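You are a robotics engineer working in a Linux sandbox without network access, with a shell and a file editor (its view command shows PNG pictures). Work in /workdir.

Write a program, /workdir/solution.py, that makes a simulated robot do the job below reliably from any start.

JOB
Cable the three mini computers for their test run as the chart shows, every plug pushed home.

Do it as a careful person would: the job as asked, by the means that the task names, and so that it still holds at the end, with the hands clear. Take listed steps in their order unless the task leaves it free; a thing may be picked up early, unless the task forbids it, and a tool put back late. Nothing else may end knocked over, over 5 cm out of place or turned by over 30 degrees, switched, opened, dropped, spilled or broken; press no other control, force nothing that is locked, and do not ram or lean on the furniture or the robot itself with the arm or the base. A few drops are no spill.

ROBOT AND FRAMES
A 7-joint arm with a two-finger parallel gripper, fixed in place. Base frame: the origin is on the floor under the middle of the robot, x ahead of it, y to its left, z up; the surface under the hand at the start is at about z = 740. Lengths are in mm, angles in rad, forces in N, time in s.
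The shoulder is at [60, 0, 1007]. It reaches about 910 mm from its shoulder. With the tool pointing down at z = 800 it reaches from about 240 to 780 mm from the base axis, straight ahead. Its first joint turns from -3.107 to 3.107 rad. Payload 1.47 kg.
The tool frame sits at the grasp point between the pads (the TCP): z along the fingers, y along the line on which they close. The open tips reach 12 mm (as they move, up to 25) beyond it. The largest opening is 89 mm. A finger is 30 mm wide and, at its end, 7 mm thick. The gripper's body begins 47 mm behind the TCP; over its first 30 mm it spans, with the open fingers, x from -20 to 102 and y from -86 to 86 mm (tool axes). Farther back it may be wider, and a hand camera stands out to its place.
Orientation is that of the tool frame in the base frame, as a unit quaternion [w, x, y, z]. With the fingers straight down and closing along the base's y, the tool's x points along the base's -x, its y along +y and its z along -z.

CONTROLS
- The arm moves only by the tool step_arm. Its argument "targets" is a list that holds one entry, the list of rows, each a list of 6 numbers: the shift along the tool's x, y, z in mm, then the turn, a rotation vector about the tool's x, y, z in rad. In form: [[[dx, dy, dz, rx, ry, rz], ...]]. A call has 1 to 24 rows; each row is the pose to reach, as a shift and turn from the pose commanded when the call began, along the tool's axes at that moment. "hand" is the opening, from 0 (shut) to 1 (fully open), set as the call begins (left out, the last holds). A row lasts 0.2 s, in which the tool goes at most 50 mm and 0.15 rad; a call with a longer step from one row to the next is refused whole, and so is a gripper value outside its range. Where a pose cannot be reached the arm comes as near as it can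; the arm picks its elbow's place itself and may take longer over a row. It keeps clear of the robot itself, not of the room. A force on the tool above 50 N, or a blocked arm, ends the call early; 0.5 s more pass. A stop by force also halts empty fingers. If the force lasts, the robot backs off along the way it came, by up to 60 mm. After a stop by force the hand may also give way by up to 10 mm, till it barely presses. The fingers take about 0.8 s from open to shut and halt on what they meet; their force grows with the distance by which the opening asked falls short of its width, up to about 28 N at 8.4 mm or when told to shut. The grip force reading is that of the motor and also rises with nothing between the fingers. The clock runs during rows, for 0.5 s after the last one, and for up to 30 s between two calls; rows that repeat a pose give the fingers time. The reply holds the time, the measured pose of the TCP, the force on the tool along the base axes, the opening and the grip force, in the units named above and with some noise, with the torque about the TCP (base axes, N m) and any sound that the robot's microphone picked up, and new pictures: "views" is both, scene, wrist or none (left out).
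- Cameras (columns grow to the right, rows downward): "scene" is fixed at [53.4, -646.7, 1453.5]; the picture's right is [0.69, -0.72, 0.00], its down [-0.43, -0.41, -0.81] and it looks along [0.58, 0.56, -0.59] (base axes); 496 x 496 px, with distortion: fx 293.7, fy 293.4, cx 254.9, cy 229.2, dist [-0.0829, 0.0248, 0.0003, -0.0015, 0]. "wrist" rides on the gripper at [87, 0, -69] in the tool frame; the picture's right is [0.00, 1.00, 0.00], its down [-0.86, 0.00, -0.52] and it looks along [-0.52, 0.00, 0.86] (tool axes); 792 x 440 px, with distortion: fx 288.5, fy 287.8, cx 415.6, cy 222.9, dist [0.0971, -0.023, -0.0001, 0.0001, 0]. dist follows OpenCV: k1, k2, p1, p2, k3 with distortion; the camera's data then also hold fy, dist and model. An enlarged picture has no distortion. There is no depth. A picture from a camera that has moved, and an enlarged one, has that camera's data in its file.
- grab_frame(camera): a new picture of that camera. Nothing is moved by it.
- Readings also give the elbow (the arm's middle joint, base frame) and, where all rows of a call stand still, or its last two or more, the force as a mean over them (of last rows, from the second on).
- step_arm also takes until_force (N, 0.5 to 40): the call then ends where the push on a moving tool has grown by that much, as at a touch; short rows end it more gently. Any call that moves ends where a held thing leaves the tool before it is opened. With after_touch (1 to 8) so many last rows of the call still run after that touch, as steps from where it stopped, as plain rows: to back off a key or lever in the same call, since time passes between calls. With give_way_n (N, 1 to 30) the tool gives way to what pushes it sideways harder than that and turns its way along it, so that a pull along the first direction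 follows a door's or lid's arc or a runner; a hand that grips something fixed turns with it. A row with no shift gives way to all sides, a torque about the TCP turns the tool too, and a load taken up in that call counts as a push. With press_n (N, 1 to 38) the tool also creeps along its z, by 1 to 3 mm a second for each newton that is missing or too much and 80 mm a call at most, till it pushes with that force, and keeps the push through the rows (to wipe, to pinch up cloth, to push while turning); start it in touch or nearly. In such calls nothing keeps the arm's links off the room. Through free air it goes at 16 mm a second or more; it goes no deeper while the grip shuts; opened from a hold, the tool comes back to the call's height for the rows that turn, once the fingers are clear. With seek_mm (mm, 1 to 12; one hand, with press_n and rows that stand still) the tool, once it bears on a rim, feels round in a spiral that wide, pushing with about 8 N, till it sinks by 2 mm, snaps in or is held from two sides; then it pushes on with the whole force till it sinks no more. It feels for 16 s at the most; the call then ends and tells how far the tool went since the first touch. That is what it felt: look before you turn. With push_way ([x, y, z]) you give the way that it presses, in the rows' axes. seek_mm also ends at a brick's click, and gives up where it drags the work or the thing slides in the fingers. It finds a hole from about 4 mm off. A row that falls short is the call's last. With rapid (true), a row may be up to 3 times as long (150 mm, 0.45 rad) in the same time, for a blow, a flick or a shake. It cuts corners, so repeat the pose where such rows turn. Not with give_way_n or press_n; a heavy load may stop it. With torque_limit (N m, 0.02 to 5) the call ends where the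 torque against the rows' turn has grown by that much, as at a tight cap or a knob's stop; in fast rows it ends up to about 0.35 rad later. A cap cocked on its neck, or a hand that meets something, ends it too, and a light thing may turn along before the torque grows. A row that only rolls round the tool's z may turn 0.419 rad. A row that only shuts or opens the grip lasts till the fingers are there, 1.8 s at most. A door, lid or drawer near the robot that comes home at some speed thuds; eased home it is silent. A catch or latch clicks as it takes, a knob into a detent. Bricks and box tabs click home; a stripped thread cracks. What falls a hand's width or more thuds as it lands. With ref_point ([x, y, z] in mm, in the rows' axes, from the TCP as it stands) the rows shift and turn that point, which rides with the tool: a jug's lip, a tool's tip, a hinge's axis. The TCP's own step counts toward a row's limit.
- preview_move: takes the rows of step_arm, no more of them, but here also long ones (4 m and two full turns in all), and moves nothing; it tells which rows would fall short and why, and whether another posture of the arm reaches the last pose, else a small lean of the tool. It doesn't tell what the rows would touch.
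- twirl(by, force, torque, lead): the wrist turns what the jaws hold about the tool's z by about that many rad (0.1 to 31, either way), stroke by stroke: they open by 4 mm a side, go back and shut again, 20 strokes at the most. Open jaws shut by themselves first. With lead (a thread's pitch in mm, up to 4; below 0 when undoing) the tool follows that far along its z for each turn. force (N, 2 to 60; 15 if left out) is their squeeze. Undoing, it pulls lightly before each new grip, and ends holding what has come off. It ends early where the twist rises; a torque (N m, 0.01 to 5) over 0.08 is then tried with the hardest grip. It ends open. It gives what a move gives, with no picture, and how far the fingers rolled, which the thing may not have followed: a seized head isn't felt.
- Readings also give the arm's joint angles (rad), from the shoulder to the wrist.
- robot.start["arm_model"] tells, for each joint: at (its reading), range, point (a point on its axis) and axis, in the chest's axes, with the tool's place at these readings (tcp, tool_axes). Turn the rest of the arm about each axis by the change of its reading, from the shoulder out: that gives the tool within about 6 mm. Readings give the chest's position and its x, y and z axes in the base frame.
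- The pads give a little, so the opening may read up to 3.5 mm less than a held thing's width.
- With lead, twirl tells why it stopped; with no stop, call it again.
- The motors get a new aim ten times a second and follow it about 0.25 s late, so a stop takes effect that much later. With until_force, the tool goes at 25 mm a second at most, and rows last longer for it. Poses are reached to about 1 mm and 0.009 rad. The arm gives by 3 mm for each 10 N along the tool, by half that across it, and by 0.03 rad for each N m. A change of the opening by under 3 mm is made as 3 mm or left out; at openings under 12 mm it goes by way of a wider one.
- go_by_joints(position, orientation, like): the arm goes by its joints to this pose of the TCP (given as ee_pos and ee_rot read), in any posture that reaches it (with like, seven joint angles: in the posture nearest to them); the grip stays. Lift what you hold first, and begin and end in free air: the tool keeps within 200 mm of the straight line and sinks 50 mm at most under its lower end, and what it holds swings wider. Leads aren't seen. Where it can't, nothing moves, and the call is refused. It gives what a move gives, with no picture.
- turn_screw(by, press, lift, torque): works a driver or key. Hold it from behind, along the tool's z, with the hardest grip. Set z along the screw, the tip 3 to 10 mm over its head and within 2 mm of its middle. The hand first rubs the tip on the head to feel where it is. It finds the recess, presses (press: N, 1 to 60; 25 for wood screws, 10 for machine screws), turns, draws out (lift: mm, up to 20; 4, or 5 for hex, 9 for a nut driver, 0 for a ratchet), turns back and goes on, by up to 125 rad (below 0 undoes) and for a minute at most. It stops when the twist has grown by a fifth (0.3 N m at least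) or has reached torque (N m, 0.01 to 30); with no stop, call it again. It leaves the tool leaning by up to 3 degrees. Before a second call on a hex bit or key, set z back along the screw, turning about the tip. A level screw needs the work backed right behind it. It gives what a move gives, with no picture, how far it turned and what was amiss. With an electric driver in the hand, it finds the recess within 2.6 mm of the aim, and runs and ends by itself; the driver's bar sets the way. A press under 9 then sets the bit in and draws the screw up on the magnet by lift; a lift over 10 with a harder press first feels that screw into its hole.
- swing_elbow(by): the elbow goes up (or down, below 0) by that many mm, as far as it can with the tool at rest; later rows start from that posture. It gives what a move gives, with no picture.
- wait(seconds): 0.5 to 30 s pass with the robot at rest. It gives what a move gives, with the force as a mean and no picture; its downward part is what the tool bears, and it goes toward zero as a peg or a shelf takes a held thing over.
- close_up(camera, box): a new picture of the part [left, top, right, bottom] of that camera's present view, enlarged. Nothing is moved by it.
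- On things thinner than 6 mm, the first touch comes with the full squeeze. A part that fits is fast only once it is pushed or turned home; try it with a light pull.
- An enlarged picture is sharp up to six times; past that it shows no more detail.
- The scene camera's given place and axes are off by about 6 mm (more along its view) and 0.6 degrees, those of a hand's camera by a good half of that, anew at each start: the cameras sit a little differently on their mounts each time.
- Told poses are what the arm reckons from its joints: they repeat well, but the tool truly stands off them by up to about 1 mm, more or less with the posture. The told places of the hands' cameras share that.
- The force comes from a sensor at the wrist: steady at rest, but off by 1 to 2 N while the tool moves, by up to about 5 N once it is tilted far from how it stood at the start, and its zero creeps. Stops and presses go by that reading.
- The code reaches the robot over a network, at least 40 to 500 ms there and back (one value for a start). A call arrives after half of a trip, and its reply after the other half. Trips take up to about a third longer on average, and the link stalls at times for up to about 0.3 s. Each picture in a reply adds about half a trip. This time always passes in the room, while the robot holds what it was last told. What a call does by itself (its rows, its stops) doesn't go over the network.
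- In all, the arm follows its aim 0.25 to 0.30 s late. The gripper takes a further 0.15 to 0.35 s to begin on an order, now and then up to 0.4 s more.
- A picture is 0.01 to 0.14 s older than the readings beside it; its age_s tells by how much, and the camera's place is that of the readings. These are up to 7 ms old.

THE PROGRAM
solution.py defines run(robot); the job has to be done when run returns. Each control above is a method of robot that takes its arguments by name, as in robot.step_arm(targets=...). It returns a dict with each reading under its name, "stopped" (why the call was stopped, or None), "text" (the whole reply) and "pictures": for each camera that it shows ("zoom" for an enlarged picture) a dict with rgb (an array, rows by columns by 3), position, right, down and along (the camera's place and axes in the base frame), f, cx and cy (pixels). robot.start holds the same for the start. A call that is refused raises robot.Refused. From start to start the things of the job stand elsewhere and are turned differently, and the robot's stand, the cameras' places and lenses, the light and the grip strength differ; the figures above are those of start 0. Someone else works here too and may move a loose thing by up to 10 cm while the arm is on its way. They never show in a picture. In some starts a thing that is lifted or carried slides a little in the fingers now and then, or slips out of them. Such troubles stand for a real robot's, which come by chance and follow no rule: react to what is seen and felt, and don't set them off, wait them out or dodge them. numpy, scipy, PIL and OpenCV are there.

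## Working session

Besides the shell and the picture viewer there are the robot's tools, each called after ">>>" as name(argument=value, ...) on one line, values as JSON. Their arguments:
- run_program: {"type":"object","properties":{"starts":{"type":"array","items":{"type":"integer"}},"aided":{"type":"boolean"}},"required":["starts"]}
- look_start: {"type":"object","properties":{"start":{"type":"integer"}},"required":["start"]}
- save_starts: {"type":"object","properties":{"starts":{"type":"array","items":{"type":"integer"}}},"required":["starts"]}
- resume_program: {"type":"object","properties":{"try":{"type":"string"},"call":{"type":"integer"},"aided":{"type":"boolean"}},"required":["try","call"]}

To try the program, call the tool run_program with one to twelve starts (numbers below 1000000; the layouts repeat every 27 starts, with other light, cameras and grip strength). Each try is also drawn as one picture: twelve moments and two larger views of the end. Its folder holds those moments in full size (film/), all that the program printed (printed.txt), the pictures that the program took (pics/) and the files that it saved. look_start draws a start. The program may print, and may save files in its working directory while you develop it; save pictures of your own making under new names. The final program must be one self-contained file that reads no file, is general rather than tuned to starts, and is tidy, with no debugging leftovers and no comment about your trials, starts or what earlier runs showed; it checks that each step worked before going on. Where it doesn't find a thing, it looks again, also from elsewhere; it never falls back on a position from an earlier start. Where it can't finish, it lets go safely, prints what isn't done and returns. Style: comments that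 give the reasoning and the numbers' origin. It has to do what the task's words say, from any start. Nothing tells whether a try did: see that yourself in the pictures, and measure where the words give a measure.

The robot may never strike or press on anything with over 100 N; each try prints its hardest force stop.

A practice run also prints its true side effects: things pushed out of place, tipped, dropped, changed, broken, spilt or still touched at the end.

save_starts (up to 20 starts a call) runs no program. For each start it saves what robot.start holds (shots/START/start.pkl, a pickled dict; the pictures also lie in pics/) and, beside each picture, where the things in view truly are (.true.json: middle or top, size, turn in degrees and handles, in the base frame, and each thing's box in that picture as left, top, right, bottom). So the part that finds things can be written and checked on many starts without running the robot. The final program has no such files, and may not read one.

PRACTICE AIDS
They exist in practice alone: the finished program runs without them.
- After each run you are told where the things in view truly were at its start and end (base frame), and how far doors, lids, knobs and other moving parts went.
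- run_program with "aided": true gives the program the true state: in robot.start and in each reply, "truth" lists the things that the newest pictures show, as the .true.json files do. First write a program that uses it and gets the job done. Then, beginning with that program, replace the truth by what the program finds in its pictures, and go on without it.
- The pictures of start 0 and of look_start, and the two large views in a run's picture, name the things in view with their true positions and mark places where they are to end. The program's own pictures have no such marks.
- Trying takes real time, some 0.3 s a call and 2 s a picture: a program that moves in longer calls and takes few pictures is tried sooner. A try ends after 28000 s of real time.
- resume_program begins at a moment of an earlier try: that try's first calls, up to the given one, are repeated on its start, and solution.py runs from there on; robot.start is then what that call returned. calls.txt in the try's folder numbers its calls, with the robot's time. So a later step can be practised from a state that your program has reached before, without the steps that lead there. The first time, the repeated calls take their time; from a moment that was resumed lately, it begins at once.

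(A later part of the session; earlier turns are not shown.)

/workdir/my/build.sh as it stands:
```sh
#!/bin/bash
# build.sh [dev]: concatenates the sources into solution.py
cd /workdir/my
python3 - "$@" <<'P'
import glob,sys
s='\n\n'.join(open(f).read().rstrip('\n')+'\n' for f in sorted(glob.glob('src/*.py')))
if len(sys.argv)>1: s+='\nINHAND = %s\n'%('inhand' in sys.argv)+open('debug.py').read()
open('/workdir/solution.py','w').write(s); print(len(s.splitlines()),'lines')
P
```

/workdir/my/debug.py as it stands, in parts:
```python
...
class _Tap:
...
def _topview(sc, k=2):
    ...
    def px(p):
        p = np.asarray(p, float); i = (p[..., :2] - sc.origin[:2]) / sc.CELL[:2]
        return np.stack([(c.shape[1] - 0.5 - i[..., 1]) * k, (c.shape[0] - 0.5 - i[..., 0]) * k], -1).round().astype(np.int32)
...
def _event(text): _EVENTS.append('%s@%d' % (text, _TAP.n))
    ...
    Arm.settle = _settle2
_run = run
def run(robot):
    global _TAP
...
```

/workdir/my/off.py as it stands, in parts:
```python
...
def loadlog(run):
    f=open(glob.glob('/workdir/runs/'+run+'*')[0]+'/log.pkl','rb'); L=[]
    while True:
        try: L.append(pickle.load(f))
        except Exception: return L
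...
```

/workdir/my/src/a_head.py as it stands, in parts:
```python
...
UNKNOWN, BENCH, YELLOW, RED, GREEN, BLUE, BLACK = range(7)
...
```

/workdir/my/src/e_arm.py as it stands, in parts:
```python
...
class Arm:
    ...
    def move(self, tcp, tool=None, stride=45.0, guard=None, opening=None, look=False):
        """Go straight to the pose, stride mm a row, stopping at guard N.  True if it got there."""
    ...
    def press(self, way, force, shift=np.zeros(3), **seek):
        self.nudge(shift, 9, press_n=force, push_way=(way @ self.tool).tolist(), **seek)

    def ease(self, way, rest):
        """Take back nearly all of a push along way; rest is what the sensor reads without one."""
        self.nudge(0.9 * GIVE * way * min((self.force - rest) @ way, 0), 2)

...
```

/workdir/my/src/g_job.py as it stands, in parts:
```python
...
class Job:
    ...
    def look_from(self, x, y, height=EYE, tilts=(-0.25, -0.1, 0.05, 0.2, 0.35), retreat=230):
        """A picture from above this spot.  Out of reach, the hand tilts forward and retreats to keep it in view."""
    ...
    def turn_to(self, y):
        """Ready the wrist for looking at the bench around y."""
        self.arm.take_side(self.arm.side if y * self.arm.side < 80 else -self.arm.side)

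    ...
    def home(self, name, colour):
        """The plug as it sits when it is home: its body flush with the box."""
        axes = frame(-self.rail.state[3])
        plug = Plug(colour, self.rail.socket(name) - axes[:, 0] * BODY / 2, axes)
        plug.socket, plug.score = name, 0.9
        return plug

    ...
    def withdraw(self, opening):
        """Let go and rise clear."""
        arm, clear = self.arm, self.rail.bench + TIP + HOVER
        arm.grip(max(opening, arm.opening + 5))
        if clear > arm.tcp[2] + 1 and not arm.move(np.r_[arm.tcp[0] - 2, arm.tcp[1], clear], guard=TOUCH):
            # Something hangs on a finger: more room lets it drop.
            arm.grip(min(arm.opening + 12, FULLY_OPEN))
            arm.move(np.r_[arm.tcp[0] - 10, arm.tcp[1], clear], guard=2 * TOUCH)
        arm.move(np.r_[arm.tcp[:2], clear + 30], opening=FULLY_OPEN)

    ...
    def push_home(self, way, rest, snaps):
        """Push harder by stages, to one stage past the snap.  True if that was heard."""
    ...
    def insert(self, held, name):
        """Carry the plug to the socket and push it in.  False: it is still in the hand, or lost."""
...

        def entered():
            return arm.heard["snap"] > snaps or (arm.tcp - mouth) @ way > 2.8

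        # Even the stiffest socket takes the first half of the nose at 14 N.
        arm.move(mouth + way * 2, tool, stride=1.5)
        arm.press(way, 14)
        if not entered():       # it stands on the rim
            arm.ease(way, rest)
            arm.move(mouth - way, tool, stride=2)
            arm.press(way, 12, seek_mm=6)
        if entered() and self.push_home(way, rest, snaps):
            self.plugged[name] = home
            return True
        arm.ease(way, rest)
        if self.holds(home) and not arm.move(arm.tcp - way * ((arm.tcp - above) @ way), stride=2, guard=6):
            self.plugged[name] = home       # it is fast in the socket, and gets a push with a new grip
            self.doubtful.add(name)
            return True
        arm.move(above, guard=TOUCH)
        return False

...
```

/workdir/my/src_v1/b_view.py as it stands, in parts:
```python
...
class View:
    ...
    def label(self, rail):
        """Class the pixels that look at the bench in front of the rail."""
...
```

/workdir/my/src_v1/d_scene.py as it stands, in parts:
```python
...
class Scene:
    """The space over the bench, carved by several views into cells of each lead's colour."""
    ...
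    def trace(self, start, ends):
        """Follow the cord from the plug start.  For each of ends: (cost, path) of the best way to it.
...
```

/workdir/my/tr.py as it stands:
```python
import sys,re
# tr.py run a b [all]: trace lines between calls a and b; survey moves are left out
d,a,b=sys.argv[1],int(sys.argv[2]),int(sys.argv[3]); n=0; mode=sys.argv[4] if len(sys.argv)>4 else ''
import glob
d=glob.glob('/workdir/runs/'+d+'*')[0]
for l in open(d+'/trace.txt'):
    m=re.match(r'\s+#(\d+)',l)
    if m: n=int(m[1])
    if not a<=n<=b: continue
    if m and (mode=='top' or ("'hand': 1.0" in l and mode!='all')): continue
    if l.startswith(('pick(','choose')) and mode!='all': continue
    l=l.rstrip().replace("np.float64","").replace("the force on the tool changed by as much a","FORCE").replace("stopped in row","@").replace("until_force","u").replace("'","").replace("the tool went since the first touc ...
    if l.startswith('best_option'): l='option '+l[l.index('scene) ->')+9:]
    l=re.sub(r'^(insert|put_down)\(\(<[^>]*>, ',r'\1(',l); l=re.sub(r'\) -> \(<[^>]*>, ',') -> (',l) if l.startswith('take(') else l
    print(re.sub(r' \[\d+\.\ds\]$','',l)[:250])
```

>>> run_program(starts=[0,24])

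```text
start 0: the program ran to its end; ended at 966 s after 402 calls; force stops 0; side effects: none; picture: runs/010_start0/film.png
truly, at the start (base frame, mm): yellow video lead middle [443.0, 257.0, 743.0]; yellow video plug middle [572.0, 260.0, 746.0], turned -98.0 degrees; yellow video plug middle [567.0, 218.0, 746.0], turned -98.0 degrees; red network lead middle [457.0, 114.0, 743.0]; red network plug middle [570.0, 158.0, 746.0], turned -79.0 degrees; red network plug middle [578.0, 117.0, 746.0], turned -79.0 degrees; green network lead middle [483.0, 14.0, 743.0]; green network plug middle [604.0, 23.0, 746.0], turned -96.0 degrees; green network plug middle [600.0, -19.0, 746.0], turned -96.0 degrees; blue network lead middle [409.0, -110.0, 743.0]; blue network plug middle [526.0, -78.0, 746.0], turned -85.0 degrees; blue network plug middle [529.0, -120.0, 746.0], turned -85.0 degrees; black power lead middle [493.0, -159.0, 743.0]; black power plug middle [614.0, -152.0, 746.0], turned -103.0 degrees; black power plug middle [604.0, -193.0, 746.0], turned -103.0 degrees; black power lead middle [497.0, -261.0, 743.0]
truly, at the end (base frame, mm): yellow video lead middle [591.0, 91.0, 778.0]; yellow video plug middle [665.0, 275.0, 788.0], turned -89.0 degrees; yellow video plug middle [665.0, -91.0, 788.0], turned -90.0 degrees; red network lead middle [554.0, 132.0, 764.0]; red network plug middle [667.0, 198.0, 788.0], turned -90.0 degrees; red network plug middle [667.0, 72.0, 788.0], turned -90.0 degrees; green network lead middle [564.0, 54.0, 765.0]; green network plug middle [667.0, 162.0, 788.0], turned -89.0 degrees; green network plug middle [667.0, -55.0, 788.0], turned -90.0 degrees; blue network lead middle [586.0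, -28.0, 775.0]; blue network plug middle [667.0, 126.0, 788.0], turned -90.0 degrees; blue network plug middle [667.0, -183.0, 788.0], turned -91.0 degrees; black power lead middle [588.0, -155.0, 773.0]; black power plug middle [665.0, -1.0, 788.0], turned -89.0 degrees; black power plug middle [665.0, -313.0, 788.0], turned -91.0 degrees; black power lead middle [556.0, -311.0, 763.0]
calls 402 clock 965.5 pull_out@361

start 24: the program ran to its end; ended at 948 s after 408 calls; force stops 0; side effects: none; picture: runs/010_start24/film.png
truly, at the start (base frame, mm): yellow video lead middle [436.0, 346.0, 743.0]; yellow video plug middle [556.0, 298.0, 746.0], turned -121.0 degrees; yellow video plug middle [534.0, 262.0, 746.0], turned -121.0 degrees; red network lead middle [388.0, 227.0, 743.0]; red network plug middle [503.0, 190.0, 746.0], turned -118.0 degrees; red network plug middle [483.0, 153.0, 746.0], turned -118.0 degrees; green network lead middle [499.0, 147.0, 747.0]; green network plug middle [616.0, 172.0, 746.0], turned -87.0 degrees; green network plug middle [618.0, 130.0, 746.0], turned -87.0 degrees; blue network lead middle [441.0, 64.0, 743.0]; blue network plug middle [551.0, 14.0, 746.0], turned -124.0 degrees; blue network plug middle [528.0, -20.0, 746.0], turned -124.0 degrees; black power lead middle [449.0, -205.0, 743.0]; black power plug middle [551.0, -142.0, 746.0], turned -68.0 degrees; black power plug middle [566.0, -181.0, 746.0], turned -68.0 degrees; black power lead middle [457.0, -287.0, 743.0]
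truly, at the end (base frame, mm): yellow video lead middle [591.0, 141.0, 778.0]; yellow video plug middle [665.0, 325.0, 788.0], turned -89.0 degrees; yellow video plug middle [665.0, -42.0, 788.0], turned -90.0 degrees; red network lead middle [553.0, 186.0, 770.0]; red network plug middle [667.0, 248.0, 788.0], turned -90.0 degrees; red network plug middle [667.0, 121.0, 788.0], turned -90.0 degrees; green network lead middle [563.0, 103.0, 764.0]; green network plug middle [667.0, 212.0, 788.0], turned -90.0 degrees; green network plug middle [667.0, -6.0, 788.0], turned -90.0 degrees; blue network lead middle [586.0, 22.0, 772.0]; blue network plug middle [667.0, -133.0, 788.0], turned -90.0 degrees; black power lead middle [586.0, -106.0, 777.0]; black power plug middle [665.0, 49.0, 788.0], turned -90.0 degrees; black power lead middle [565.0, -189.0, 766.0]; black power plug middle [665.0, -78.0, 788.0], turned -90.0 degrees; black power lead middle [567.0, -274.0, 772.0]
calls 408 clock 948.1 seek@347 press_again@369
```

```bash
cd /workdir/my; python3 tr.py 010_start0 0 999 top | grep -v "^take(\|^free_spot\|^push_home\|take_stock" | cut -c1-150; echo; python3 tr.py 010_start24 335 999 | cut -c1-190 | grep -v "u: 5.0} .* j [-0-9. ]*$"
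```

```text
calibrate(22 views, <<run_path>.ArmModel object at 0x7f4f996) -> True
prepare() -> True
option  (0.72, <red [568.9 158.4 746.8] y11 p0 r-3 s0.95 >, NETWORK 1, -1, <grasp c0.2 b6 (5, 5) t0.08  e[0. 0.]>, True)
insert([-6.7  0.  20.5], 0.08), NETWORK 1) -> True
option  (0.53, <red [613.7 103.3 746.8] y-35 p0 r-2 s0.92 >, RED NET, -1, <grasp c0.2 b6 (5, 5) t0.08  e[0. 0.]>, True)
insert([-6.5  0.  20.7], 0.08), RED NET) -> True
option  (0.95, <green [603.3  23.2 746.8] y-6 p0 r-0 s0.95 >, NETWORK 2, -1, <grasp c0.2 b6 (5, 5) t0.08  e[0. 0.]>, True)
insert([-6.9  0.  20.7], 0.08), NETWORK 2) -> True
option  (0.58, <green [604.6 -14.5 746.8] y-46 p0 r0 s0.95 >, GREEN NET, -1, <grasp c0.2 b6 (5, 5) t0.08  e[0. 0.]>, True)
insert([-6.2  0.  20.2], 0.08), GREEN NET) -> True
option  (1.17, <yellow [573.1 260.4 746.3] y-7 p-0 r5 s0.88 >, MONITOR VIDEO, -1, <grasp c0.7 b6 (5, 5) t0.08  e[0. 0.]>, True)
insert([-7.1 -0.  20.8], 0.08), MONITOR VIDEO) -> True
option  (3.14, <yellow [589.1 191.9 746.3] y-39 p0 r-1 s0.88 >, GREEN VIDEO, -1, <grasp c1.7 b6 (5, 5) t0.08  e[ 0. 36.]>, True)
insert([-6.5 -0.  21.6], 0.08), GREEN VIDEO) -> True
option  (0.68, <black [ 604.7 -312.6  746.3] y-16 p0 r-2 s0.95 >, HUB C, 1, <grasp c0.2 b6 (5, 5) t0.08  e[0. 0.]>, True)
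insert([-6.3  0.  21. ], 0.08), HUB C) -> True
option  (0.45, <black [ 628.1 -271.4  746.3] y30 p-0 r2 s0.88 >, BLUE 12V, 1, <grasp c0.2 b6 (5, 5) t0.08  e[0. 0.]>, True)
insert([-6.5  0.  22. ], 0.08), BLUE 12V) -> True
option  (0.87, <black [ 604.7 -192.5  746.3] y-14 p-0 r0 s0.91 >, HUB A, 1, <grasp c0.2 b6 (5, 5) t0.08  e[0. 0.]>, True)
insert([-6.3  0.  20.9], 0.08), HUB A) -> True
option  (0.99, <black [ 621.1 -153.8  746.3] y37 p0 r-0 s0.90 >, RED 12V, 1, <grasp c0.2 b6 (5, 5) t0.08  e[0. 0.]>, True)
insert([-6.6  0.  21.5], 0.08), RED 12V) -> True
option  (1.84, <blue [ 528.6 -119.3  746.8] y4 p0 r-3 s0.93 >, BLUE NET, 1, <grasp c1.1 b6 (5, 5) t0.08  e[-8.  8.]>, True)
insert([-6.7 -0.  20.7], 0.08), BLUE NET) -> True
option  (1.26, <blue [550.7 -55.4 748.2] y61 p8 r3 s0.81 >, NETWORK 3, 1, <grasp c0.2 b6 (5, 5) t0.08  e[0. 0.]>, True)
insert([-6.3 -0.  20.7], 0.08), NETWORK 3) -> True
option  (0.78, <black [ 624.7 -457.7  746.3] y2 p0 r1 s0.91 >, HUB B, 1, <grasp c0.2 b6 (5, 5) t0.08  e[0. 0.]>, True)
insert([-6.9  0.  21. ], 0.08), HUB B) -> True
option  (23.54, <black [ 644.4 -414.8  746.3] y-35 p0 r-1 s0.94 >, GREEN 12V, 1, <grasp c22.1 b6 (5, 5) t0.24  e[ -0. -36.]>, True)
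pull_out(Lead(<black [ 666.1 -348.8  787.2] y0 p0 r0 s0.90 HUB B> <black [ 566.6 -433.3  746.3] y-35 p0 r-1 s0.94 > n78), <black [ 566.6 -433.3  746.3
option  (3.42, <black [ 530.5 -478.9  746.3] y-94 p0 r3 s0.88 >, GREEN 12V, -1, <grasp c1.5 b6 (5, 5) t0.08  e[ 17. -17.]>, True)
insert([-6.6 -0.  21.1], 0.08), GREEN 12V) -> True
inspect() -> None
doubtful set()

#336 773s {hand: (0.25)} [630.1, -437.6, 846.9] F [-0.4, 0.3, 0.3] op 22.0 j -0.367 2.594
#338 778s {u: 4} [642.3, -442.9, 767.9] F [-0.4, 0.4, 0.6] op 22.0 j -0.401 2.59
#339 779s {hand: 0.0} [642.2, -442.9, 767.9] F [-0.3, 0.3, 0.7] op 12.0 j -0.4 2.59
take(<black [ 651.7 -445.8  746.4] y-21 p0 r-0 s0.97 >, <grasp c0.3 b6 (5, 5) t0.16  e[0. 0.]>) -> ([-6.   0.  23.5], 0.16)
#343 792s {} [646.8, -335.8, 809.6] F [-5.3, 1.2, 1.1] op 12.0 j -0.213 2.307
#344 794s {press_n: 14} [649.3, -336.3, 810.1] F [-14.1, 3.9, 4.9] op 12.0 j -0.216 2.316
#345 796s {} [649.2, -336.2, 809.9] F [-4.7, 1.0, 1.5] op 12.0 j -0.213 2.311
#346 797s {} [649.1, -335.9, 809.7] F [1.1, -2.1, -1.9] op 12.0 j -0.206 2.313
#347 814s {press_n: 12, seek_mm: 6} [649.9, -337.4, 809.8] F [0.0, 0.5, -1.7] op 12.0 j -0.264 2.292   went: [0.7, -1.7, -0.3]
#348 815s {} [649.9, -337.4, 809.8] F [0.0, 0.3, -1.8] op 12.0 j -0.264 2.292
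#349 817s {u: 6} [649.9, -337.3, 809.7] F [-0.6, 0.5, 0.0] op 12.0 j -0.264 2.29  @ 3: FORCE
insert([-6.   0.  23.5], 0.16), HUB C) -> True
#350 818s {hand: 0.22} [649.6, -336.8, 810.7] F [-0.4, 0.6, 0.8] op 20.0 j -0.262 2.29
#353 823s {} [647.9, -337.4, 899.4] F [-0.6, 0.5, 1.0] op 88.8 j -0.257 2.344
#355 827s go_b {} [380.4, -79.5, 1000.3] F [-0.2, 0.4, 0.5] op 88.8 j -0.154 2.936
#357 832s {hand: (0.22)} [647.8, -335.7, 882.7] F [-0.7, 0.3, 0.6] op 19.6 j -0.396 2.512
#359 837s {u: 4} [655.8, -335.2, 804.6] F [-0.6, 0.2, 0.7] op 19.6 j -0.393 2.499
#360 838s {hand: 0.0} [655.5, -335.7, 804.9] F [-0.9, -0.9, 0.5] op 12.4 j -0.389 2.498
#361 841s {press_n: 14} [655.6, -335.8, 805.0] F [-13.5, 3.2, 4.5] op 12.0 j -0.391 2.501
#362 844s {press_n: 22} [659.9, -335.9, 805.1] F [-22.9, 5.8, 7.0] op 12.0 j -0.391 2.512   heard: snap
#363 846s {press_n: 30} [660.6, -336.0, 804.9] F [-29.5, 6.1, 7.7] op 12.0 j -0.393 2.515
#364 847s {} [660.3, -335.8, 804.6] F [-7.4, -1.3, 0.4] op 12.0 j -0.389 2.508
push_home([1. 0. 0.], [-0.6  0.6  0.9], 12) -> True
#365 849s {hand: (0.22)} [660.2, -335.8, 804.6] F [-0.7, 0.4, 0.6] op 20.0 j -0.387 2.508
#367 853s {hand: 0.36} [662.6, -333.1, 846.7] F [-0.3, 0.5, 0.4] op 32.0 j -0.382 2.515
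#368 854s {u: 10.0} [653.2, -332.8, 844.0] F [-0.7, 0.5, 0.5] op 32.0 j -0.379 2.503
press_again(HUB C) -> None
take_stock(6 views, (6), -406.71) -> (scene, (Lead(<black [ 665.3 -335.3  787.4] y0 p0 r0 s0.90 HUB C> <black [ 666.7 -407.   746.4] y-20 p0 r1 s0.95 > n79)))
option  (3.87, <black [ 666.7 -407.   746.4] y-20 p0 r1 s0.95 >, BLUE 12V, 1, <grasp c2.8 b10 (2, 6) t0.24  e[ 25. -25.]>, True)
#377 872s {hand: (0.22)} [658.3, -422.5, 847.9] F [-0.6, 0.5, 0.4] op 19.6 j -0.489 2.705
#380 880s {u: 4} [651.0, -403.0, 768.1] F [-0.6, 0.6, 0.5] op 19.6 j -0.459 2.674
#381 881s {hand: 0.0} [651.0, -403.1, 768.2] F [-0.7, 0.8, 0.7] op 12.0 j -0.459 2.674
take(<black [ 666.7 -406.8  746.4] y-20 p0 r2 s0.96 >, <grasp c2.8 b10 (2, 6) t0.24  e[ 25. -25.]>) -> ([-9.9  0.  25.7], 0.24)
#388 903s {} [641.5, -204.7, 810.4] F [-5.0, 0.5, 1.2] op 12.0 j -0.218 2.564
#389 905s {press_n: 14} [644.7, -204.9, 810.3] F [-13.9, 2.3, 5.5] op 12.0 j -0.213 2.571
#390 908s {press_n: 22} [648.9, -204.8, 810.6] F [-23.1, 3.5, 7.6] op 12.0 j -0.209 2.58   heard: snap
#391 910s {press_n: 30} [649.3, -204.8, 810.6] F [-30.3, 4.2, 8.1] op 12.0 j -0.206 2.588
#392 912s {} [649.0, -204.7, 810.2] F [-7.2, -0.8, -1.1] op 12.0 j -0.202 2.583
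push_home([1. 0. 0.], [-0.5  0.4  0.4], 13) -> True
insert([-9.9  0.  25.7], 0.24), BLUE 12V) -> True
#393 914s {hand: 0.22} [649.0, -204.6, 810.2] F [-0.9, 0.5, 0.5] op 20.0 j -0.202 2.583
#400 926s {} [688.5, -29.1, 904.0] F [-0.9, 0.6, 0.4] op 88.4 j 0.082 2.889
#402 936s go_b {} [379.8, 79.9, 1000.3] F [-0.9, 0.5, 0.5] op 88.4 j 0.169 -2.923
inspect() -> None
doubtful set()
#407 946s {} [688.8, 37.9, 948.5] F [-0.9, 0.6, 0.9] op 88.4 j -0.047 -2.899
#408 948s {} [380.1, 18.2, 999.6] F [-0.9, 0.2, 0.1] op 88.4 j -0.024 -2.988
```

View /workdir/runs/010_start24/film.png

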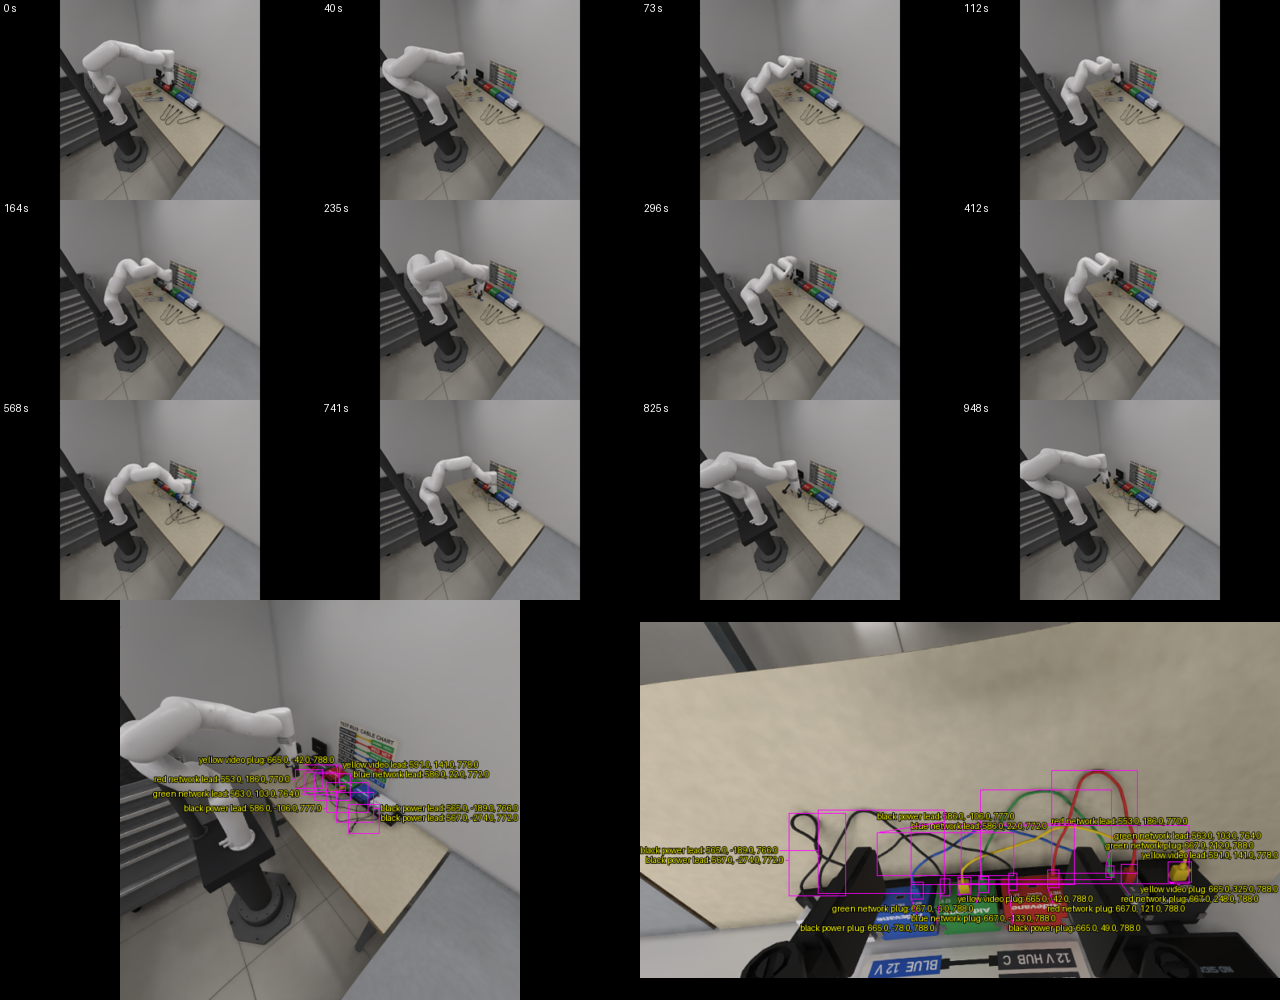

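```bash
cd /workdir/my && cat > ins.py <<'E'
# per insertion: travel from the settled front pose (minus 4 = depth of nose) and force at each stage
from off import *
import re
for run in sys.argv[1:]:
  for d in sorted(glob.glob('/workdir/runs/'+run+'*')):
    L=loadlog(os.path.basename(d)); names=re.findall(r'^insert.*, ([A-Z0-9 ]+)\) -> (\w+)',open(d+'/trace.txt').read(),re.M); print(d)
    i=0;k=0
    while i<len(L):
        if L[i][1].get('press_n')==14 and 'hand' not in L[i-1][1]:
            p0=np.array(L[i-2][2]['ee_pos']); f0=np.array(L[i-2][2]['force']); s=''; j=i-1
            while 'hand' not in L[j][1] and j<i+9:
                r=L[j][2]; p=np.array(r['ee_pos'])-p0; F=np.array(r['force'])-f0
                s+=' %s%.1f/%.0f%s'%('S' if 'seek_mm' in L[j][1] else '',p[0]-4,-F[0],'*' if 'snap' in r['text'].partition('heard')[2][:20] else ''); j+=1
            r=L[i][2]; p=np.array(r['ee_pos'])-p0; F=np.array(r['force'])-f0
            print('%4d y%5.0f op%.0f dy%5.1f dz%5.1f Fy%5.1f Fz%5.1f |'%(i,p0[1],r['opening'],p[1],p[2],F[1],F[2]),s); i=j
        i+=1
E
python3 ins.py 010
```

```text
/workdir/runs/010_start0
  48 y  199 op15 dy -0.7 dz -0.4 Fy -2.6 Fz  1.4 |  1.2/2 10.8/9* 12.1/21 12.0/7
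  69 y   72 op15 dy -0.4 dz -0.9 Fy -0.3 Fz  2.7 |  1.5/3 10.3/10* 11.6/22 11.4/4
  91 y  163 op15 dy  0.1 dz  0.1 Fy -1.3 Fz  0.9 |  0.9/0 9.9/10 11.9/24* 12.7/31 12.4/5
 116 y  -54 op15 dy -0.4 dz  0.1 Fy -0.1 Fz  3.1 |  1.6/3 10.7/10* 12.0/22 11.9/6
 138 y  276 op21 dy  0.2 dz -0.6 Fy -2.3 Fz  3.6 |  -0.6/6 2.8/13 7.8/23* 8.5/30 8.2/6
 165 y  -90 op21 dy -0.5 dz -0.2 Fy -0.2 Fz  6.3 |  0.3/4 4.2/15 8.5/22* 8.9/30 8.7/6
 190 y -384 op12 dy -1.3 dz -0.6 Fy  3.7 Fz  2.9 |  0.5/3 5.6/13 8.0/23* 8.5/28 8.2/6
 216 y -253 op12 dy -1.4 dz  0.1 Fy  2.6 Fz  4.0 |  0.1/4 3.0/14 8.0/21* 8.5/31 8.2/7
 240 y -313 op12 dy -0.5 dz -0.5 Fy  3.1 Fz  4.0 |  -0.3/4 3.1/14 8.1/23* 8.9/32 8.4/5
 264 y   -0 op12 dy -0.2 dz -0.5 Fy  0.1 Fz  3.8 |  0.4/3 4.2/12 8.6/22* 9.1/29 8.9/6
 290 y -181 op15 dy -1.6 dz -0.6 Fy  0.7 Fz  3.2 |  1.3/2 10.6/12 12.6/23* 13.1/30 12.8/6
 313 y  127 op15 dy -0.4 dz -0.5 Fy -0.6 Fz  1.7 |  2.1/2 12.1/14* 12.3/23 12.1/4
 334 y -349 op12 dy -0.2 dz -0.2 Fy  4.0 Fz  3.0 |  0.4/4 3.5/14 7.7/23* 8.6/30 8.3/10
 384 y -126 op12 dy -0.9 dz -0.5 Fy -0.4 Fz  3.9 |  1.2/4 7.5/14* 7.6/21 7.4/5
/workdir/runs/010_start24
  46 y  212 op15 dy  0.0 dz  0.0 Fy -4.8 Fz  4.7 |  1.5/2 8.3/15 12.4/23* 12.8/30 12.6/7
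  68 y   -5 op15 dy -0.7 dz  0.2 Fy -0.7 Fz  2.9 |  1.5/1 11.8/9* 12.2/23 12.0/4
  93 y  176 op15 dy  0.3 dz  0.0 Fy -1.4 Fz  1.8 |  1.0/2 9.9/10 12.0/21* 12.9/30 12.5/5
 120 y -132 op15 dy -0.8 dz -0.2 Fy -0.5 Fz  2.9 |  1.3/2 10.0/9 11.8/22* 12.4/29 12.1/7
 145 y  326 op21 dy -0.3 dz  0.0 Fy -4.4 Fz  3.4 |  0.4/5 3.6/12 8.4/22* 8.8/30 8.5/7
 170 y  -41 op21 dy -0.2 dz  0.5 Fy  0.0 Fz  7.0 |  0.4/4 3.8/17 8.3/23* 8.8/30 8.6/5
 195 y  248 op15 dy  0.0 dz -0.5 Fy -3.2 Fz  3.4 |  1.4/3 9.7/10 11.8/21* 12.3/29 12.1/7
 218 y  122 op15 dy -0.2 dz -0.7 Fy -0.8 Fz  2.8 |  1.5/1 10.4/9 12.3/21* 13.0/27 12.7/7
 244 y -264 op12 dy -0.3 dz -0.3 Fy  2.8 Fz  4.5 |  0.2/2 3.1/13 8.6/21* 9.1/31 8.8/6
 268 y   49 op12 dy -0.4 dz  0.0 Fy  0.5 Fz  3.4 |  0.5/3 7.4/10* 8.4/20 8.2/6
 291 y -300 op12 dy -0.7 dz -0.9 Fy  4.0 Fz  4.7 |  0.5/4 3.4/13 8.2/22* 8.7/30 8.5/7
 319 y  -77 op12 dy -0.7 dz  0.4 Fy  0.5 Fz  3.4 |  0.3/4 3.2/10 4.7/22 9.4/30* 11.0/36 10.3/10
 344 y -335 op12 dy -1.1 dz -0.3 Fy  3.4 Fz  4.5 |  -1.2/5 1.3/14 1.2/4 1.1/-2 S1.9/-0 1.9/-0 1.9/0
 389 y -204 op12 dy -0.7 dz -0.8 Fy  1.9 Fz  5.1 |  0.1/4 3.3/13 7.5/23* 7.9/30 7.6/7
```

```bash
cd /workdir/my && python3 - <<'E'
p='/workdir/my/src/g_job.py'; s=open(p).read()
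old=s[s.index("        def entered():\n"):s.index("            self.plugged[name] = home\n            return True\n        arm.ease")]
new='''        # A nose that has found its socket slides in by 3 mm or more under a light push.
        arm.move(mouth + way * 2, tool, stride=1.5)
        inside = (mouth @ way + 2 if (rest - arm.force) @ way < 3 else min(mouth @ way + 2, arm.tcp @ way + 1.6))
        arm.press(way, 14)
        if arm.tcp @ way < inside:       # it stands on the rim
            arm.ease(way, rest)
            arm.move(mouth - way, tool, stride=2)
            arm.press(way, 16, seek_mm=6)
        if (arm.tcp @ way > inside or arm.heard["snap"] > snaps) and self.push_home(way, rest, snaps):
'''
s=s.replace(old,new).replace("arm.tcp[0] - 2, arm.tcp[1], clear]","arm.tcp[0] - 6, arm.tcp[1], clear]").replace("arm.tcp[0] - 10, arm.tcp[1], clear]","arm.tcp[0] - 8, arm.tcp[1], clear]")
open(p,'w').write(s)
p='/workdir/my/debug.py'; s=open(p).read()
s=s.replace("_run = run\n",'''_work = Job.work
def _work2(job, steps):
    _work(job, steps); _event('END snaps=%d pops=%d' % (job.arm.heard['snap'], job.arm.heard['pop']))
    face, green = job.rail.state[:2]; job.turn_to(-200)
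    views = [job.look_from(face - dx, green + dy, h).label(job.rail) for dx, dy, h in ((110, 20, 228), (240, -40, 250), (150, -130, 228), (260, -230, 250), (110, -280, 228), (200, -350, 228))]
    sc = Scene(views, job.rail, (face - 300, green - 420), (face + 10, green + 160)); im, px = _topview(sc, 1); out = []
    hubs = [job.home('HUB ' + k, BLACK) for k in 'ABC']
    for c, col in (('RED', (0, 0, 255)), ('GREEN', (0, 200, 0)), ('BLUE', (255, 100, 0))):
        r = sc.trace(job.home(c + ' 12V', BLACK), hubs); k = int(np.argmin([x[0] for x in r])); out.append('%s%.0f' % ('ABC'[k], r[k][0]))
        if r[k][1] is not None: cv2.polylines(im, [px(r[k][1])], False, col, 1)
    cv2.imwrite('final.png', im); _EVENTS.append('black:' + ','.join(out))
Job.work = _work2
_run = run
''')
open(p,'w').write(s)
E
./build.sh dev
```

```text
1512 lines
```

>>> run_program(starts=[28,29,32,33,34,36,38,39])

```text
start 28: the program ran to its end; ended at 2115 s after 885 calls; force stops 0; side effects: none; picture: runs/011_start28/film.png
truly, at the start (base frame, mm): yellow video lead middle [421.0, 409.0, 743.0]; yellow video plug middle [541.0, 455.0, 746.0], turned -78.0 degrees; yellow video plug middle [550.0, 414.0, 746.0], turned -78.0 degrees; red network lead middle [460.0, 283.0, 743.0]; red network plug middle [581.0, 276.0, 746.0], turned -103.0 degrees; red network plug middle [571.0, 235.0, 746.0], turned -103.0 degrees; green network lead middle [348.0, 158.0, 744.0]; green network plug middle [465.0, 185.0, 746.0], turned -89.0 degrees; green network plug middle [469.0, 146.0, 747.0], turned -86.0 degrees; blue network lead middle [408.0, 126.0, 744.0]; blue network plug middle [523.0, 87.0, 746.0], turned -119.0 degrees; blue network plug middle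 [500.0, 51.0, 746.0], turned -117.0 degrees; black power lead middle [424.0, -3.0, 743.0]; black power plug middle [544.0, -6.0, 746.0], turned -102.0 degrees; black power plug middle [535.0, -47.0, 746.0], turned -102.0 degrees; black power lead middle [429.0, -134.0, 743.0]
truly, at the end (base frame, mm): yellow video lead middle [529.0, 253.0, 776.0]; yellow video plug middle [615.0, 425.0, 788.0], turned -90.0 degrees; yellow video plug middle [609.0, 67.0, 787.0], turned -112.0 degrees; red network lead middle [504.0, 285.0, 764.0]; red network plug middle [617.0, 348.0, 788.0], turned -90.0 degrees; red network plug middle [617.0, 221.0, 788.0], turned -90.0 degrees; green network lead middle [514.0, 205.0, 766.0]; green network plug middle [617.0, 312.0, 788.0], turned -89.0 degrees; green network plug middle [617.0, 94.0, 788.0], turned -90.0 degrees; blue network lead middle [536.0, 122.0, 775.0]; blue network plug middle [617.0, 276.0, 788.0], turned -90.0 degrees; blue network plug middle [617.0, -33.0, 788.0], turned -90.0 degrees; black power lead middle [520.0, -81.0, 763.0]; black power plug middle [615.0, 22.0, 788.0], turned -90.0 degrees; black power plug middle [615.0, -200.0, 789.0], turned -90.0 degrees; black power lead middle [538.0, -7.0, 777.0]
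Not done: MONITOR VIDEO to GREEN VIDEO
calls 885 clock 2114.8 insert-fail@271 put_down@277 survey_all@310 survey_all@343 survey_all@376 survey_all@391 survey_all@424 survey_all@466 take-fail@552 pull_out@552 pull_out@568 survey_all@637 survey_all@670 survey_all@685 survey_all@718 survey_all@751 survey_all@784 survey_all@817 survey_all@832 survey_all@874 END snaps=13 pops=0@874 black:A5,B5,C4

start 29: the program ran to its end; ended at 1050 s after 458 calls; force stops 0; side effects: none; picture: runs/011_start29/film.png
truly, at the start (base frame, mm): yellow video lead middle [377.0, 252.0, 743.0]; yellow video plug middle [497.0, 297.0, 746.0], turned -79.0 degrees; yellow video plug middle [506.0, 256.0, 746.0], turned -79.0 degrees; red network lead middle [441.0, 181.0, 743.0]; red network plug middle [562.0, 193.0, 746.0], turned -95.0 degrees; red network plug middle [558.0, 151.0, 746.0], turned -95.0 degrees; green network lead middle [456.0, -2.0, 743.0]; green network plug middle [565.0, 49.0, 746.0], turned -75.0 degrees; green network plug middle [576.0, 9.0, 746.0], turned -75.0 degrees; blue network lead middle [466.0, -111.0, 743.0]; blue network plug middle [585.0, -90.0, 746.0], turned -90.0 degrees; blue network plug middle [585.0, -132.0, 746.0], turned -90.0 degrees; black power lead middle [421.0, -226.0, 744.0]; black power plug middle [532.0, -170.0, 746.0], turned -71.0 degrees; black power plug middle [535.0, -211.0, 746.0], turned -69.0 degrees; black power lead middle [401.0, -286.0, 744.0]
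truly, at the end (base frame, mm): yellow video lead middle [541.0, 91.0, 779.0]; yellow video plug middle [615.0, 275.0, 788.0], turned -89.0 degrees; yellow video plug middle [615.0, -92.0, 788.0], turned -90.0 degrees; red network lead middle [505.0, 130.0, 762.0]; red network plug middle [617.0, 198.0, 788.0], turned -90.0 degrees; red network plug middle [617.0, 71.0, 788.0], turned -90.0 degrees; green network lead middle [514.0, 53.0, 765.0]; green network plug middle [617.0, 162.0, 788.0], turned -89.0 degrees; green network plug middle [617.0, -56.0, 788.0], turned -91.0 degrees; blue network lead middle [540.0, -22.0, 771.0]; blue network plug middle [617.0, 126.0, 788.0], turned -89.0 degrees; blue network plug middle [617.0, -183.0, 787.0], turned -90.0 degrees; black power lead middle [536.0, -157.0, 774.0]; black power plug middle [615.0, -1.0, 788.0], turned -89.0 degrees; black power plug middle [615.0, -314.0, 788.0], turned -91.0 degrees; black power lead middle [515.0, -238.0, 766.0]
calls 458 clock 1049.8 seek@143 seek@229 seek@287 seek@319 seek@405 press_again@436 END snaps=14 pops=0@447 black:A8,B6,C5

start 32: the program ran to its end; ended at 1120 s after 429 calls; force stops 0; side effects: none; picture: runs/011_start32/film.png
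truly, at the start (base frame, mm): yellow video lead middle [346.0, 316.0, 743.0]; yellow video plug middle [473.0, 289.0, 746.0], turned -111.0 degrees; yellow video plug middle [457.0, 250.0, 746.0], turned -111.0 degrees; red network lead middle [381.0, 119.0, 744.0]; red network plug middle [481.0, 190.0, 746.0], turned -66.0 degrees; red network plug middle [495.0, 151.0, 747.0], turned -62.0 degrees; green network lead middle [438.0, 81.0, 744.0]; green network plug middle [559.0, 70.0, 746.0], turned -106.0 degrees; green network plug middle [548.0, 29.0, 746.0], turned -105.0 degrees; blue network lead middle [364.0, -19.0, 743.0]; blue network plug middle [477.0, 27.0, 746.0], turned -78.0 degrees; blue network plug middle [485.0, -14.0, 746.0], turned -78.0 degrees; black power lead middle [408.0, -116.0, 743.0]; black power plug middle [523.0, -85.0, 746.0], turned -85.0 degrees; black power plug middle [527.0, -127.0, 746.0], turned -85.0 degrees; black power lead middle [436.0, -198.0, 743.0]
truly, at the end (base frame, mm): yellow video lead middle [540.0, 141.0, 780.0]; yellow video plug middle [615.0, 325.0, 788.0], turned -89.0 degrees; yellow video plug middle [615.0, -42.0, 788.0], turned -90.0 degrees; red network lead middle [514.0, 180.0, 766.0]; red network plug middle [617.0, 248.0, 788.0], turned -89.0 degrees; red network plug middle [617.0, 121.0, 788.0], turned -91.0 degrees; green network lead middle [514.0, 107.0, 767.0]; green network plug middle [617.0, 212.0, 788.0], turned -89.0 degrees; green network plug middle [617.0, -6.0, 788.0], turned -90.0 degrees; blue network lead middle [536.0, 22.0, 776.0]; blue network plug middle [617.0, 176.0, 788.0], turned -90.0 degrees; blue network plug middle [617.0, -133.0, 788.0], turned -91.0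 degrees; black power lead middle [538.0, -106.0, 774.0]; black power plug middle [615.0, 49.0, 788.0], turned -89.0 degrees; black power plug middle [615.0, -264.0, 788.0], turned -91.0 degrees; black power lead middle [504.0, -279.0, 766.0]
calls 429 clock 1120.1 seek@172 pull_out@380 END snaps=14 pops=0@418 black:A6,B5,C5

start 33: the program ran to its end; ended at 1735 s after 730 calls; force stops 1, the hardest at 50 N; side effects: none; picture: runs/011_start33/film.png
truly, at the start (base frame, mm): yellow video lead middle [433.0, 404.0, 743.0]; yellow video plug middle [562.0, 398.0, 746.0], turned -102.0 degrees; yellow video plug middle [553.0, 357.0, 746.0], turned -102.0 degrees; red network lead middle [360.0, 262.0, 743.0]; red network plug middle [481.0, 263.0, 746.0], turned -100.0 degrees; red network plug middle [474.0, 221.0, 746.0], turned -100.0 degrees; green network lead middle [430.0, 145.0, 743.0]; green network plug middle [551.0, 151.0, 746.0], turned -97.0 degrees; green network plug middle [546.0, 110.0, 746.0], turned -97.0 degrees; blue network lead middle [382.0, 26.0, 743.0]; blue network plug middle [495.0, 70.0, 746.0], turned -79.0 degrees; blue network plug middle [503.0, 29.0, 746.0], turned -79.0 degrees; black power lead middle [384.0, -70.0, 743.0]; black power plug middle [510.0, -49.0, 746.0], turned -84.0 degrees; black power plug middle [493.0, -95.0, 746.0], turned -87.0 degrees; black power lead middle [364.0, -128.0, 744.0]
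truly, at the end (base frame, mm): yellow video lead middle [457.0, 346.0, 753.0]; yellow video plug middle [615.0, 375.0, 787.0], turned -90.0 degrees; yellow video plug middle [480.0, 384.0, 750.0], turned -1.0 degrees; red network lead middle [503.0, 235.0, 765.0]; red network plug middle [617.0, 298.0, 788.0], turned -89.0 degrees; red network plug middle [617.0, 172.0, 788.0], turned -90.0 degrees; green network lead middle [513.0, 153.0, 767.0]; green network plug middle [617.0, 262.0, 788.0], turned -89.0 degrees; green network plug middle [617.0, 44.0, 788.0], turned -90.0 degrees; blue network lead middle [536.0, 72.0, 774.0]; blue network plug middle [617.0, 226.0, 788.0], turned -89.0 degrees; blue network plug middle [617.0, -82.0, 788.0], turned -91.0 degrees; black power lead middle [535.0, -55.0, 776.0]; black power plug middle [615.0, 99.0, 788.0], turned -89.0 degrees; black power plug middle [615.0, -213.0, 788.0], turned -93.0 degrees; black power lead middle [514.0, -136.0, 771.0]
Not done: MONITOR VIDEO to GREEN VIDEO
calls 730 clock 1735.0 seek@173 seek@206 seek@235 insert-fail@244 put_down@250 take-fail@268 pick-fail@268 pull_out@290 pull_out@309 survey_all@324 take-fail@345 pick-fail@345 pull_out@364 seek@388 press_again@418 pick-fail@425 seek@525 take-fail@550 pick-fail@550 pull_out@593 pull_out@612 survey_all@627 pull_out@649 pull_out@668 take-fail@685 pull_out@685 pull_out@704 survey_all@719 END snaps=13 pops=0@719 black:A5,B6,C5

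start 34: the program ran to its end; ended at 1032 s after 426 calls; force stops 0; side effects: none; picture: runs/011_start34/film.png
truly, at the start (base frame, mm): yellow video lead middle [356.0, 236.0, 743.0]; yellow video plug middle [474.0, 288.0, 746.0], turned -75.0 degrees; yellow video plug middle [484.0, 247.0, 746.0], turned -75.0 degrees; red network lead middle [454.0, 167.0, 743.0]; red network plug middle [561.0, 223.0, 746.0], turned -72.0 degrees; red network plug middle [574.0, 183.0, 746.0], turned -72.0 degrees; green network lead middle [462.0, 48.0, 743.0]; green network plug middle [569.0, 102.0, 746.0], turned -71.0 degrees; green network plug middle [583.0, 62.0, 746.0], turned -72.0 degrees; blue network lead middle [423.0, -30.0, 743.0]; blue network plug middle [538.0, 11.0, 746.0], turned -78.0 degrees; blue network plug middle [543.0, -30.0, 746.0], turned -83.0 degrees; black power lead middle [347.0, -100.0, 743.0]; black power plug middle [466.0, -93.0, 746.0], turned -97.0 degrees; black power plug middle [461.0, -135.0, 746.0], turned -97.0 degrees; black power lead middle [459.0, -190.0, 743.0]
truly, at the end (base frame, mm): yellow video lead middle [541.0, 141.0, 780.0]; yellow video plug middle [615.0, 325.0, 788.0], turned -90.0 degrees; yellow video plug middle [615.0, -42.0, 788.0], turned -90.0 degrees; red network lead middle [505.0, 177.0, 764.0]; red network plug middle [617.0, 248.0, 788.0], turned -89.0 degrees; red network plug middle [617.0, 121.0, 788.0], turned -90.0 degrees; green network lead middle [514.0, 104.0, 766.0]; green network plug middle [617.0, 212.0, 788.0], turned -90.0 degrees; blue network lead middle [536.0, 22.0, 776.0]; blue network plug middle [617.0, 176.0, 788.0], turned -90.0 degrees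; blue network plug middle [617.0, -133.0, 788.0], turned -91.0 degrees; black power lead middle [536.0, -106.0, 777.0]; black power plug middle [615.0, -264.0, 788.0], turned -90.0 degrees; black power lead middle [515.0, -188.0, 766.0]; black power plug middle [615.0, -78.0, 788.0], turned -88.0 degrees; black power plug middle [615.0, -300.0, 788.0], turned -91.0 degrees
calls 426 clock 1031.5 seek@78 seek@181 pull_out@377 END snaps=14 pops=0@415 black:A5,B6,C5

start 36: the program ran to its end; ended at 1087 s after 478 calls; force stops 0; side effects: none; picture: runs/011_start36/film.png
truly, at the start (base frame, mm): yellow video lead middle [401.0, 214.0, 743.0]; yellow video plug middle [524.0, 251.0, 746.0], turned -82.0 degrees; yellow video plug middle [530.0, 210.0, 746.0], turned -82.0 degrees; red network lead middle [447.0, 59.0, 744.0]; red network plug middle [562.0, 98.0, 746.0], turned -81.0 degrees; red network plug middle [568.0, 57.0, 746.0], turned -81.0 degrees; green network lead middle [375.0, 34.0, 743.0]; green network plug middle [495.0, 16.0, 747.0], turned -108.0 degrees; green network plug middle [482.0, -24.0, 746.0], turned -108.0 degrees; blue network lead middle [388.0, -124.0, 743.0]; blue network plug middle [508.0, -102.0, 746.0], turned -90.0 degrees; blue network plug middle [508.0, -144.0, 746.0], turned -90.0 degrees; black power lead middle [355.0, -228.0, 743.0]; black power plug middle [472.0, -204.0, 746.0], turned -88.0 degrees; black power plug middle [473.0, -246.0, 746.0], turned -88.0 degrees; black power lead middle [476.0, -302.0, 743.0]
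truly, at the end (base frame, mm): yellow video lead middle [541.0, 42.0, 780.0]; yellow video plug middle [615.0, 225.0, 788.0], turned -89.0 degrees; yellow video plug middle [615.0, -141.0, 788.0], turned -91.0 degrees; red network lead middle [504.0, 83.0, 764.0]; red network plug middle [617.0, 148.0, 788.0], turned -89.0 degrees; red network plug middle [617.0, 21.0, 788.0], turned -90.0 degrees; green network lead middle [513.0, 5.0, 766.0]; green network plug middle [617.0, 112.0, 788.0], turned -90.0 degrees; green network plug middle [617.0, -106.0, 788.0], turned -90.0 degrees; blue network lead middle [537.0, -76.0, 778.0]; blue network plug middle [617.0, 76.0, 788.0], turned -89.0 degrees; blue network plug middle [617.0, -233.0, 788.0], turned -91.0 degrees; black power lead middle [535.0, -207.0, 780.0]; black power plug middle [615.0, -51.0, 788.0], turned -90.0 degrees; black power plug middle [615.0, -364.0, 788.0], turned -91.0 degrees; black power lead middle [547.0, -310.0, 828.0]
calls 478 clock 1087.4 pull_out@118 pull_out@134 pull_out@150 seek@238 seek@372 press_again@470 END snaps=14 pops=0@470 black:A5,A1088,C5

start 38: the program ran to its end; ended at 1022 s after 419 calls; force stops 0; side effects: none; picture: runs/011_start38/film.png
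truly, at the start (base frame, mm): yellow video lead middle [389.0, 256.0, 743.0]; yellow video plug middle [516.0, 229.0, 746.0], turned -111.0 degrees; yellow video plug middle [500.0, 190.0, 746.0], turned -111.0 degrees; red network lead middle [464.0, 153.0, 743.0]; red network plug middle [584.0, 169.0, 746.0], turned -92.0 degrees; red network plug middle [582.0, 127.0, 746.0], turned -92.0 degrees; green network lead middle [407.0, 40.0, 743.0]; green network plug middle [528.0, 35.0, 746.0], turned -103.0 degrees; green network plug middle [519.0, -6.0, 746.0], turned -103.0 degrees; blue network lead middle [412.0, -105.0, 743.0]; blue network plug middle [532.0, -99.0, 746.0], turned -97.0 degrees; blue network plug middle [527.0, -140.0, 746.0], turned -97.0 degrees; black power lead middle [490.0, -157.0, 743.0]; black power plug middle [609.0, -152.0, 746.0], turned -125.0 degrees; black power plug middle [585.0, -186.0, 746.0], turned -125.0 degrees; black power lead middle [444.0, -230.0, 745.0]
truly, at the end (base frame, mm): yellow video lead middle [591.0, 92.0, 778.0]; yellow video plug middle [665.0, 275.0, 788.0], turned -89.0 degrees; yellow video plug middle [665.0, -91.0, 787.0], turned -91.0 degrees; red network lead middle [554.0, 135.0, 764.0]; red network plug middle [667.0, 198.0, 788.0], turned -90.0 degrees; red network plug middle [667.0, 71.0, 788.0], turned -90.0 degrees; green network lead middle [564.0, 54.0, 765.0]; green network plug middle [667.0, 162.0, 788.0], turned -89.0 degrees; green network plug middle [667.0, -56.0, 788.0], turned -90.0 degrees; blue network lead middle [586.0, -28.0, 776.0]; blue network plug middle [667.0, 126.0, 788.0], turned -89.0 degrees; blue network plug middle [667.0, -183.0, 788.0], turned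 -90.0 degrees; black power lead middle [572.0, -254.0, 772.0]; black power plug middle [665.0, -128.0, 788.0], turned -89.0 degrees; black power plug middle [665.0, -350.0, 788.0], turned -91.0 degrees; black power lead middle [587.0, -158.0, 777.0]
calls 419 clock 1022.0 seek@174 take-fail@338 pick-fail@338 seek@361 END snaps=14 pops=0@408 black:A5,B5,C4

start 39: the program ran to its end; ended at 870 s after 393 calls; force stops 0; side effects: none; picture: runs/011_start39/film.png
truly, at the start (base frame, mm): yellow video lead middle [340.0, 349.0, 743.0]; yellow video plug middle [469.0, 353.0, 746.0], turned -97.0 degrees; yellow video plug middle [464.0, 311.0, 746.0], turned -97.0 degrees; red network lead middle [374.0, 221.0, 743.0]; red network plug middle [494.0, 225.0, 746.0], turned -99.0 degrees; red network plug middle [488.0, 183.0, 746.0], turned -99.0 degrees; green network lead middle [297.0, 144.0, 744.0]; green network plug middle [420.0, 126.0, 746.0], turned -111.0 degrees; green network plug middle [378.0, 45.0, 748.0], turned -133.0 degrees; blue network lead middle [400.0, 75.0, 743.0]; blue network plug middle [517.0, 47.0, 746.0], turned -115.0 degrees; blue network plug middle [501.0, 9.0, 746.0], turned -113.0 degrees; black power lead middle [282.0, -4.0, 743.0]; black power plug middle [400.0, 11.0, 746.0], turned -93.0 degrees; black power plug middle [398.0, -31.0, 746.0], turned -93.0 degrees; black power lead middle [422.0, -135.0, 743.0]
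truly, at the end (base frame, mm): yellow video lead middle [491.0, 191.0, 780.0]; yellow video plug middle [565.0, 375.0, 788.0], turned -90.0 degrees; yellow video plug middle [565.0, 8.0, 788.0], turned -90.0 degrees; red network lead middle [454.0, 231.0, 764.0]; red network plug middle [567.0, 298.0, 788.0], turned -90.0 degrees; red network plug middle [567.0, 171.0, 788.0], turned -90.0 degrees; green network lead middle [464.0, 154.0, 767.0]; green network plug middle [567.0, 262.0, 788.0], turned -90.0 degrees; green network plug middle [567.0, 44.0, 788.0], turned -91.0 degrees; blue network lead middle [486.0, 72.0, 773.0]; blue network plug middle [567.0, 226.0, 788.0], turned -89.0 degrees; blue network plug middle [567.0, -83.0, 788.0], turned -91.0 degrees; black power lead middle [488.0, -56.0, 776.0]; black power plug middle [565.0, 99.0, 788.0], turned -90.0 degrees; black power plug middle [565.0, -214.0, 788.0], turned -91.0 degrees; black power lead middle [465.0, -137.0, 767.0]
calls 393 clock 870.2 END snaps=14 pops=0@382 black:A5,B5,C5
```

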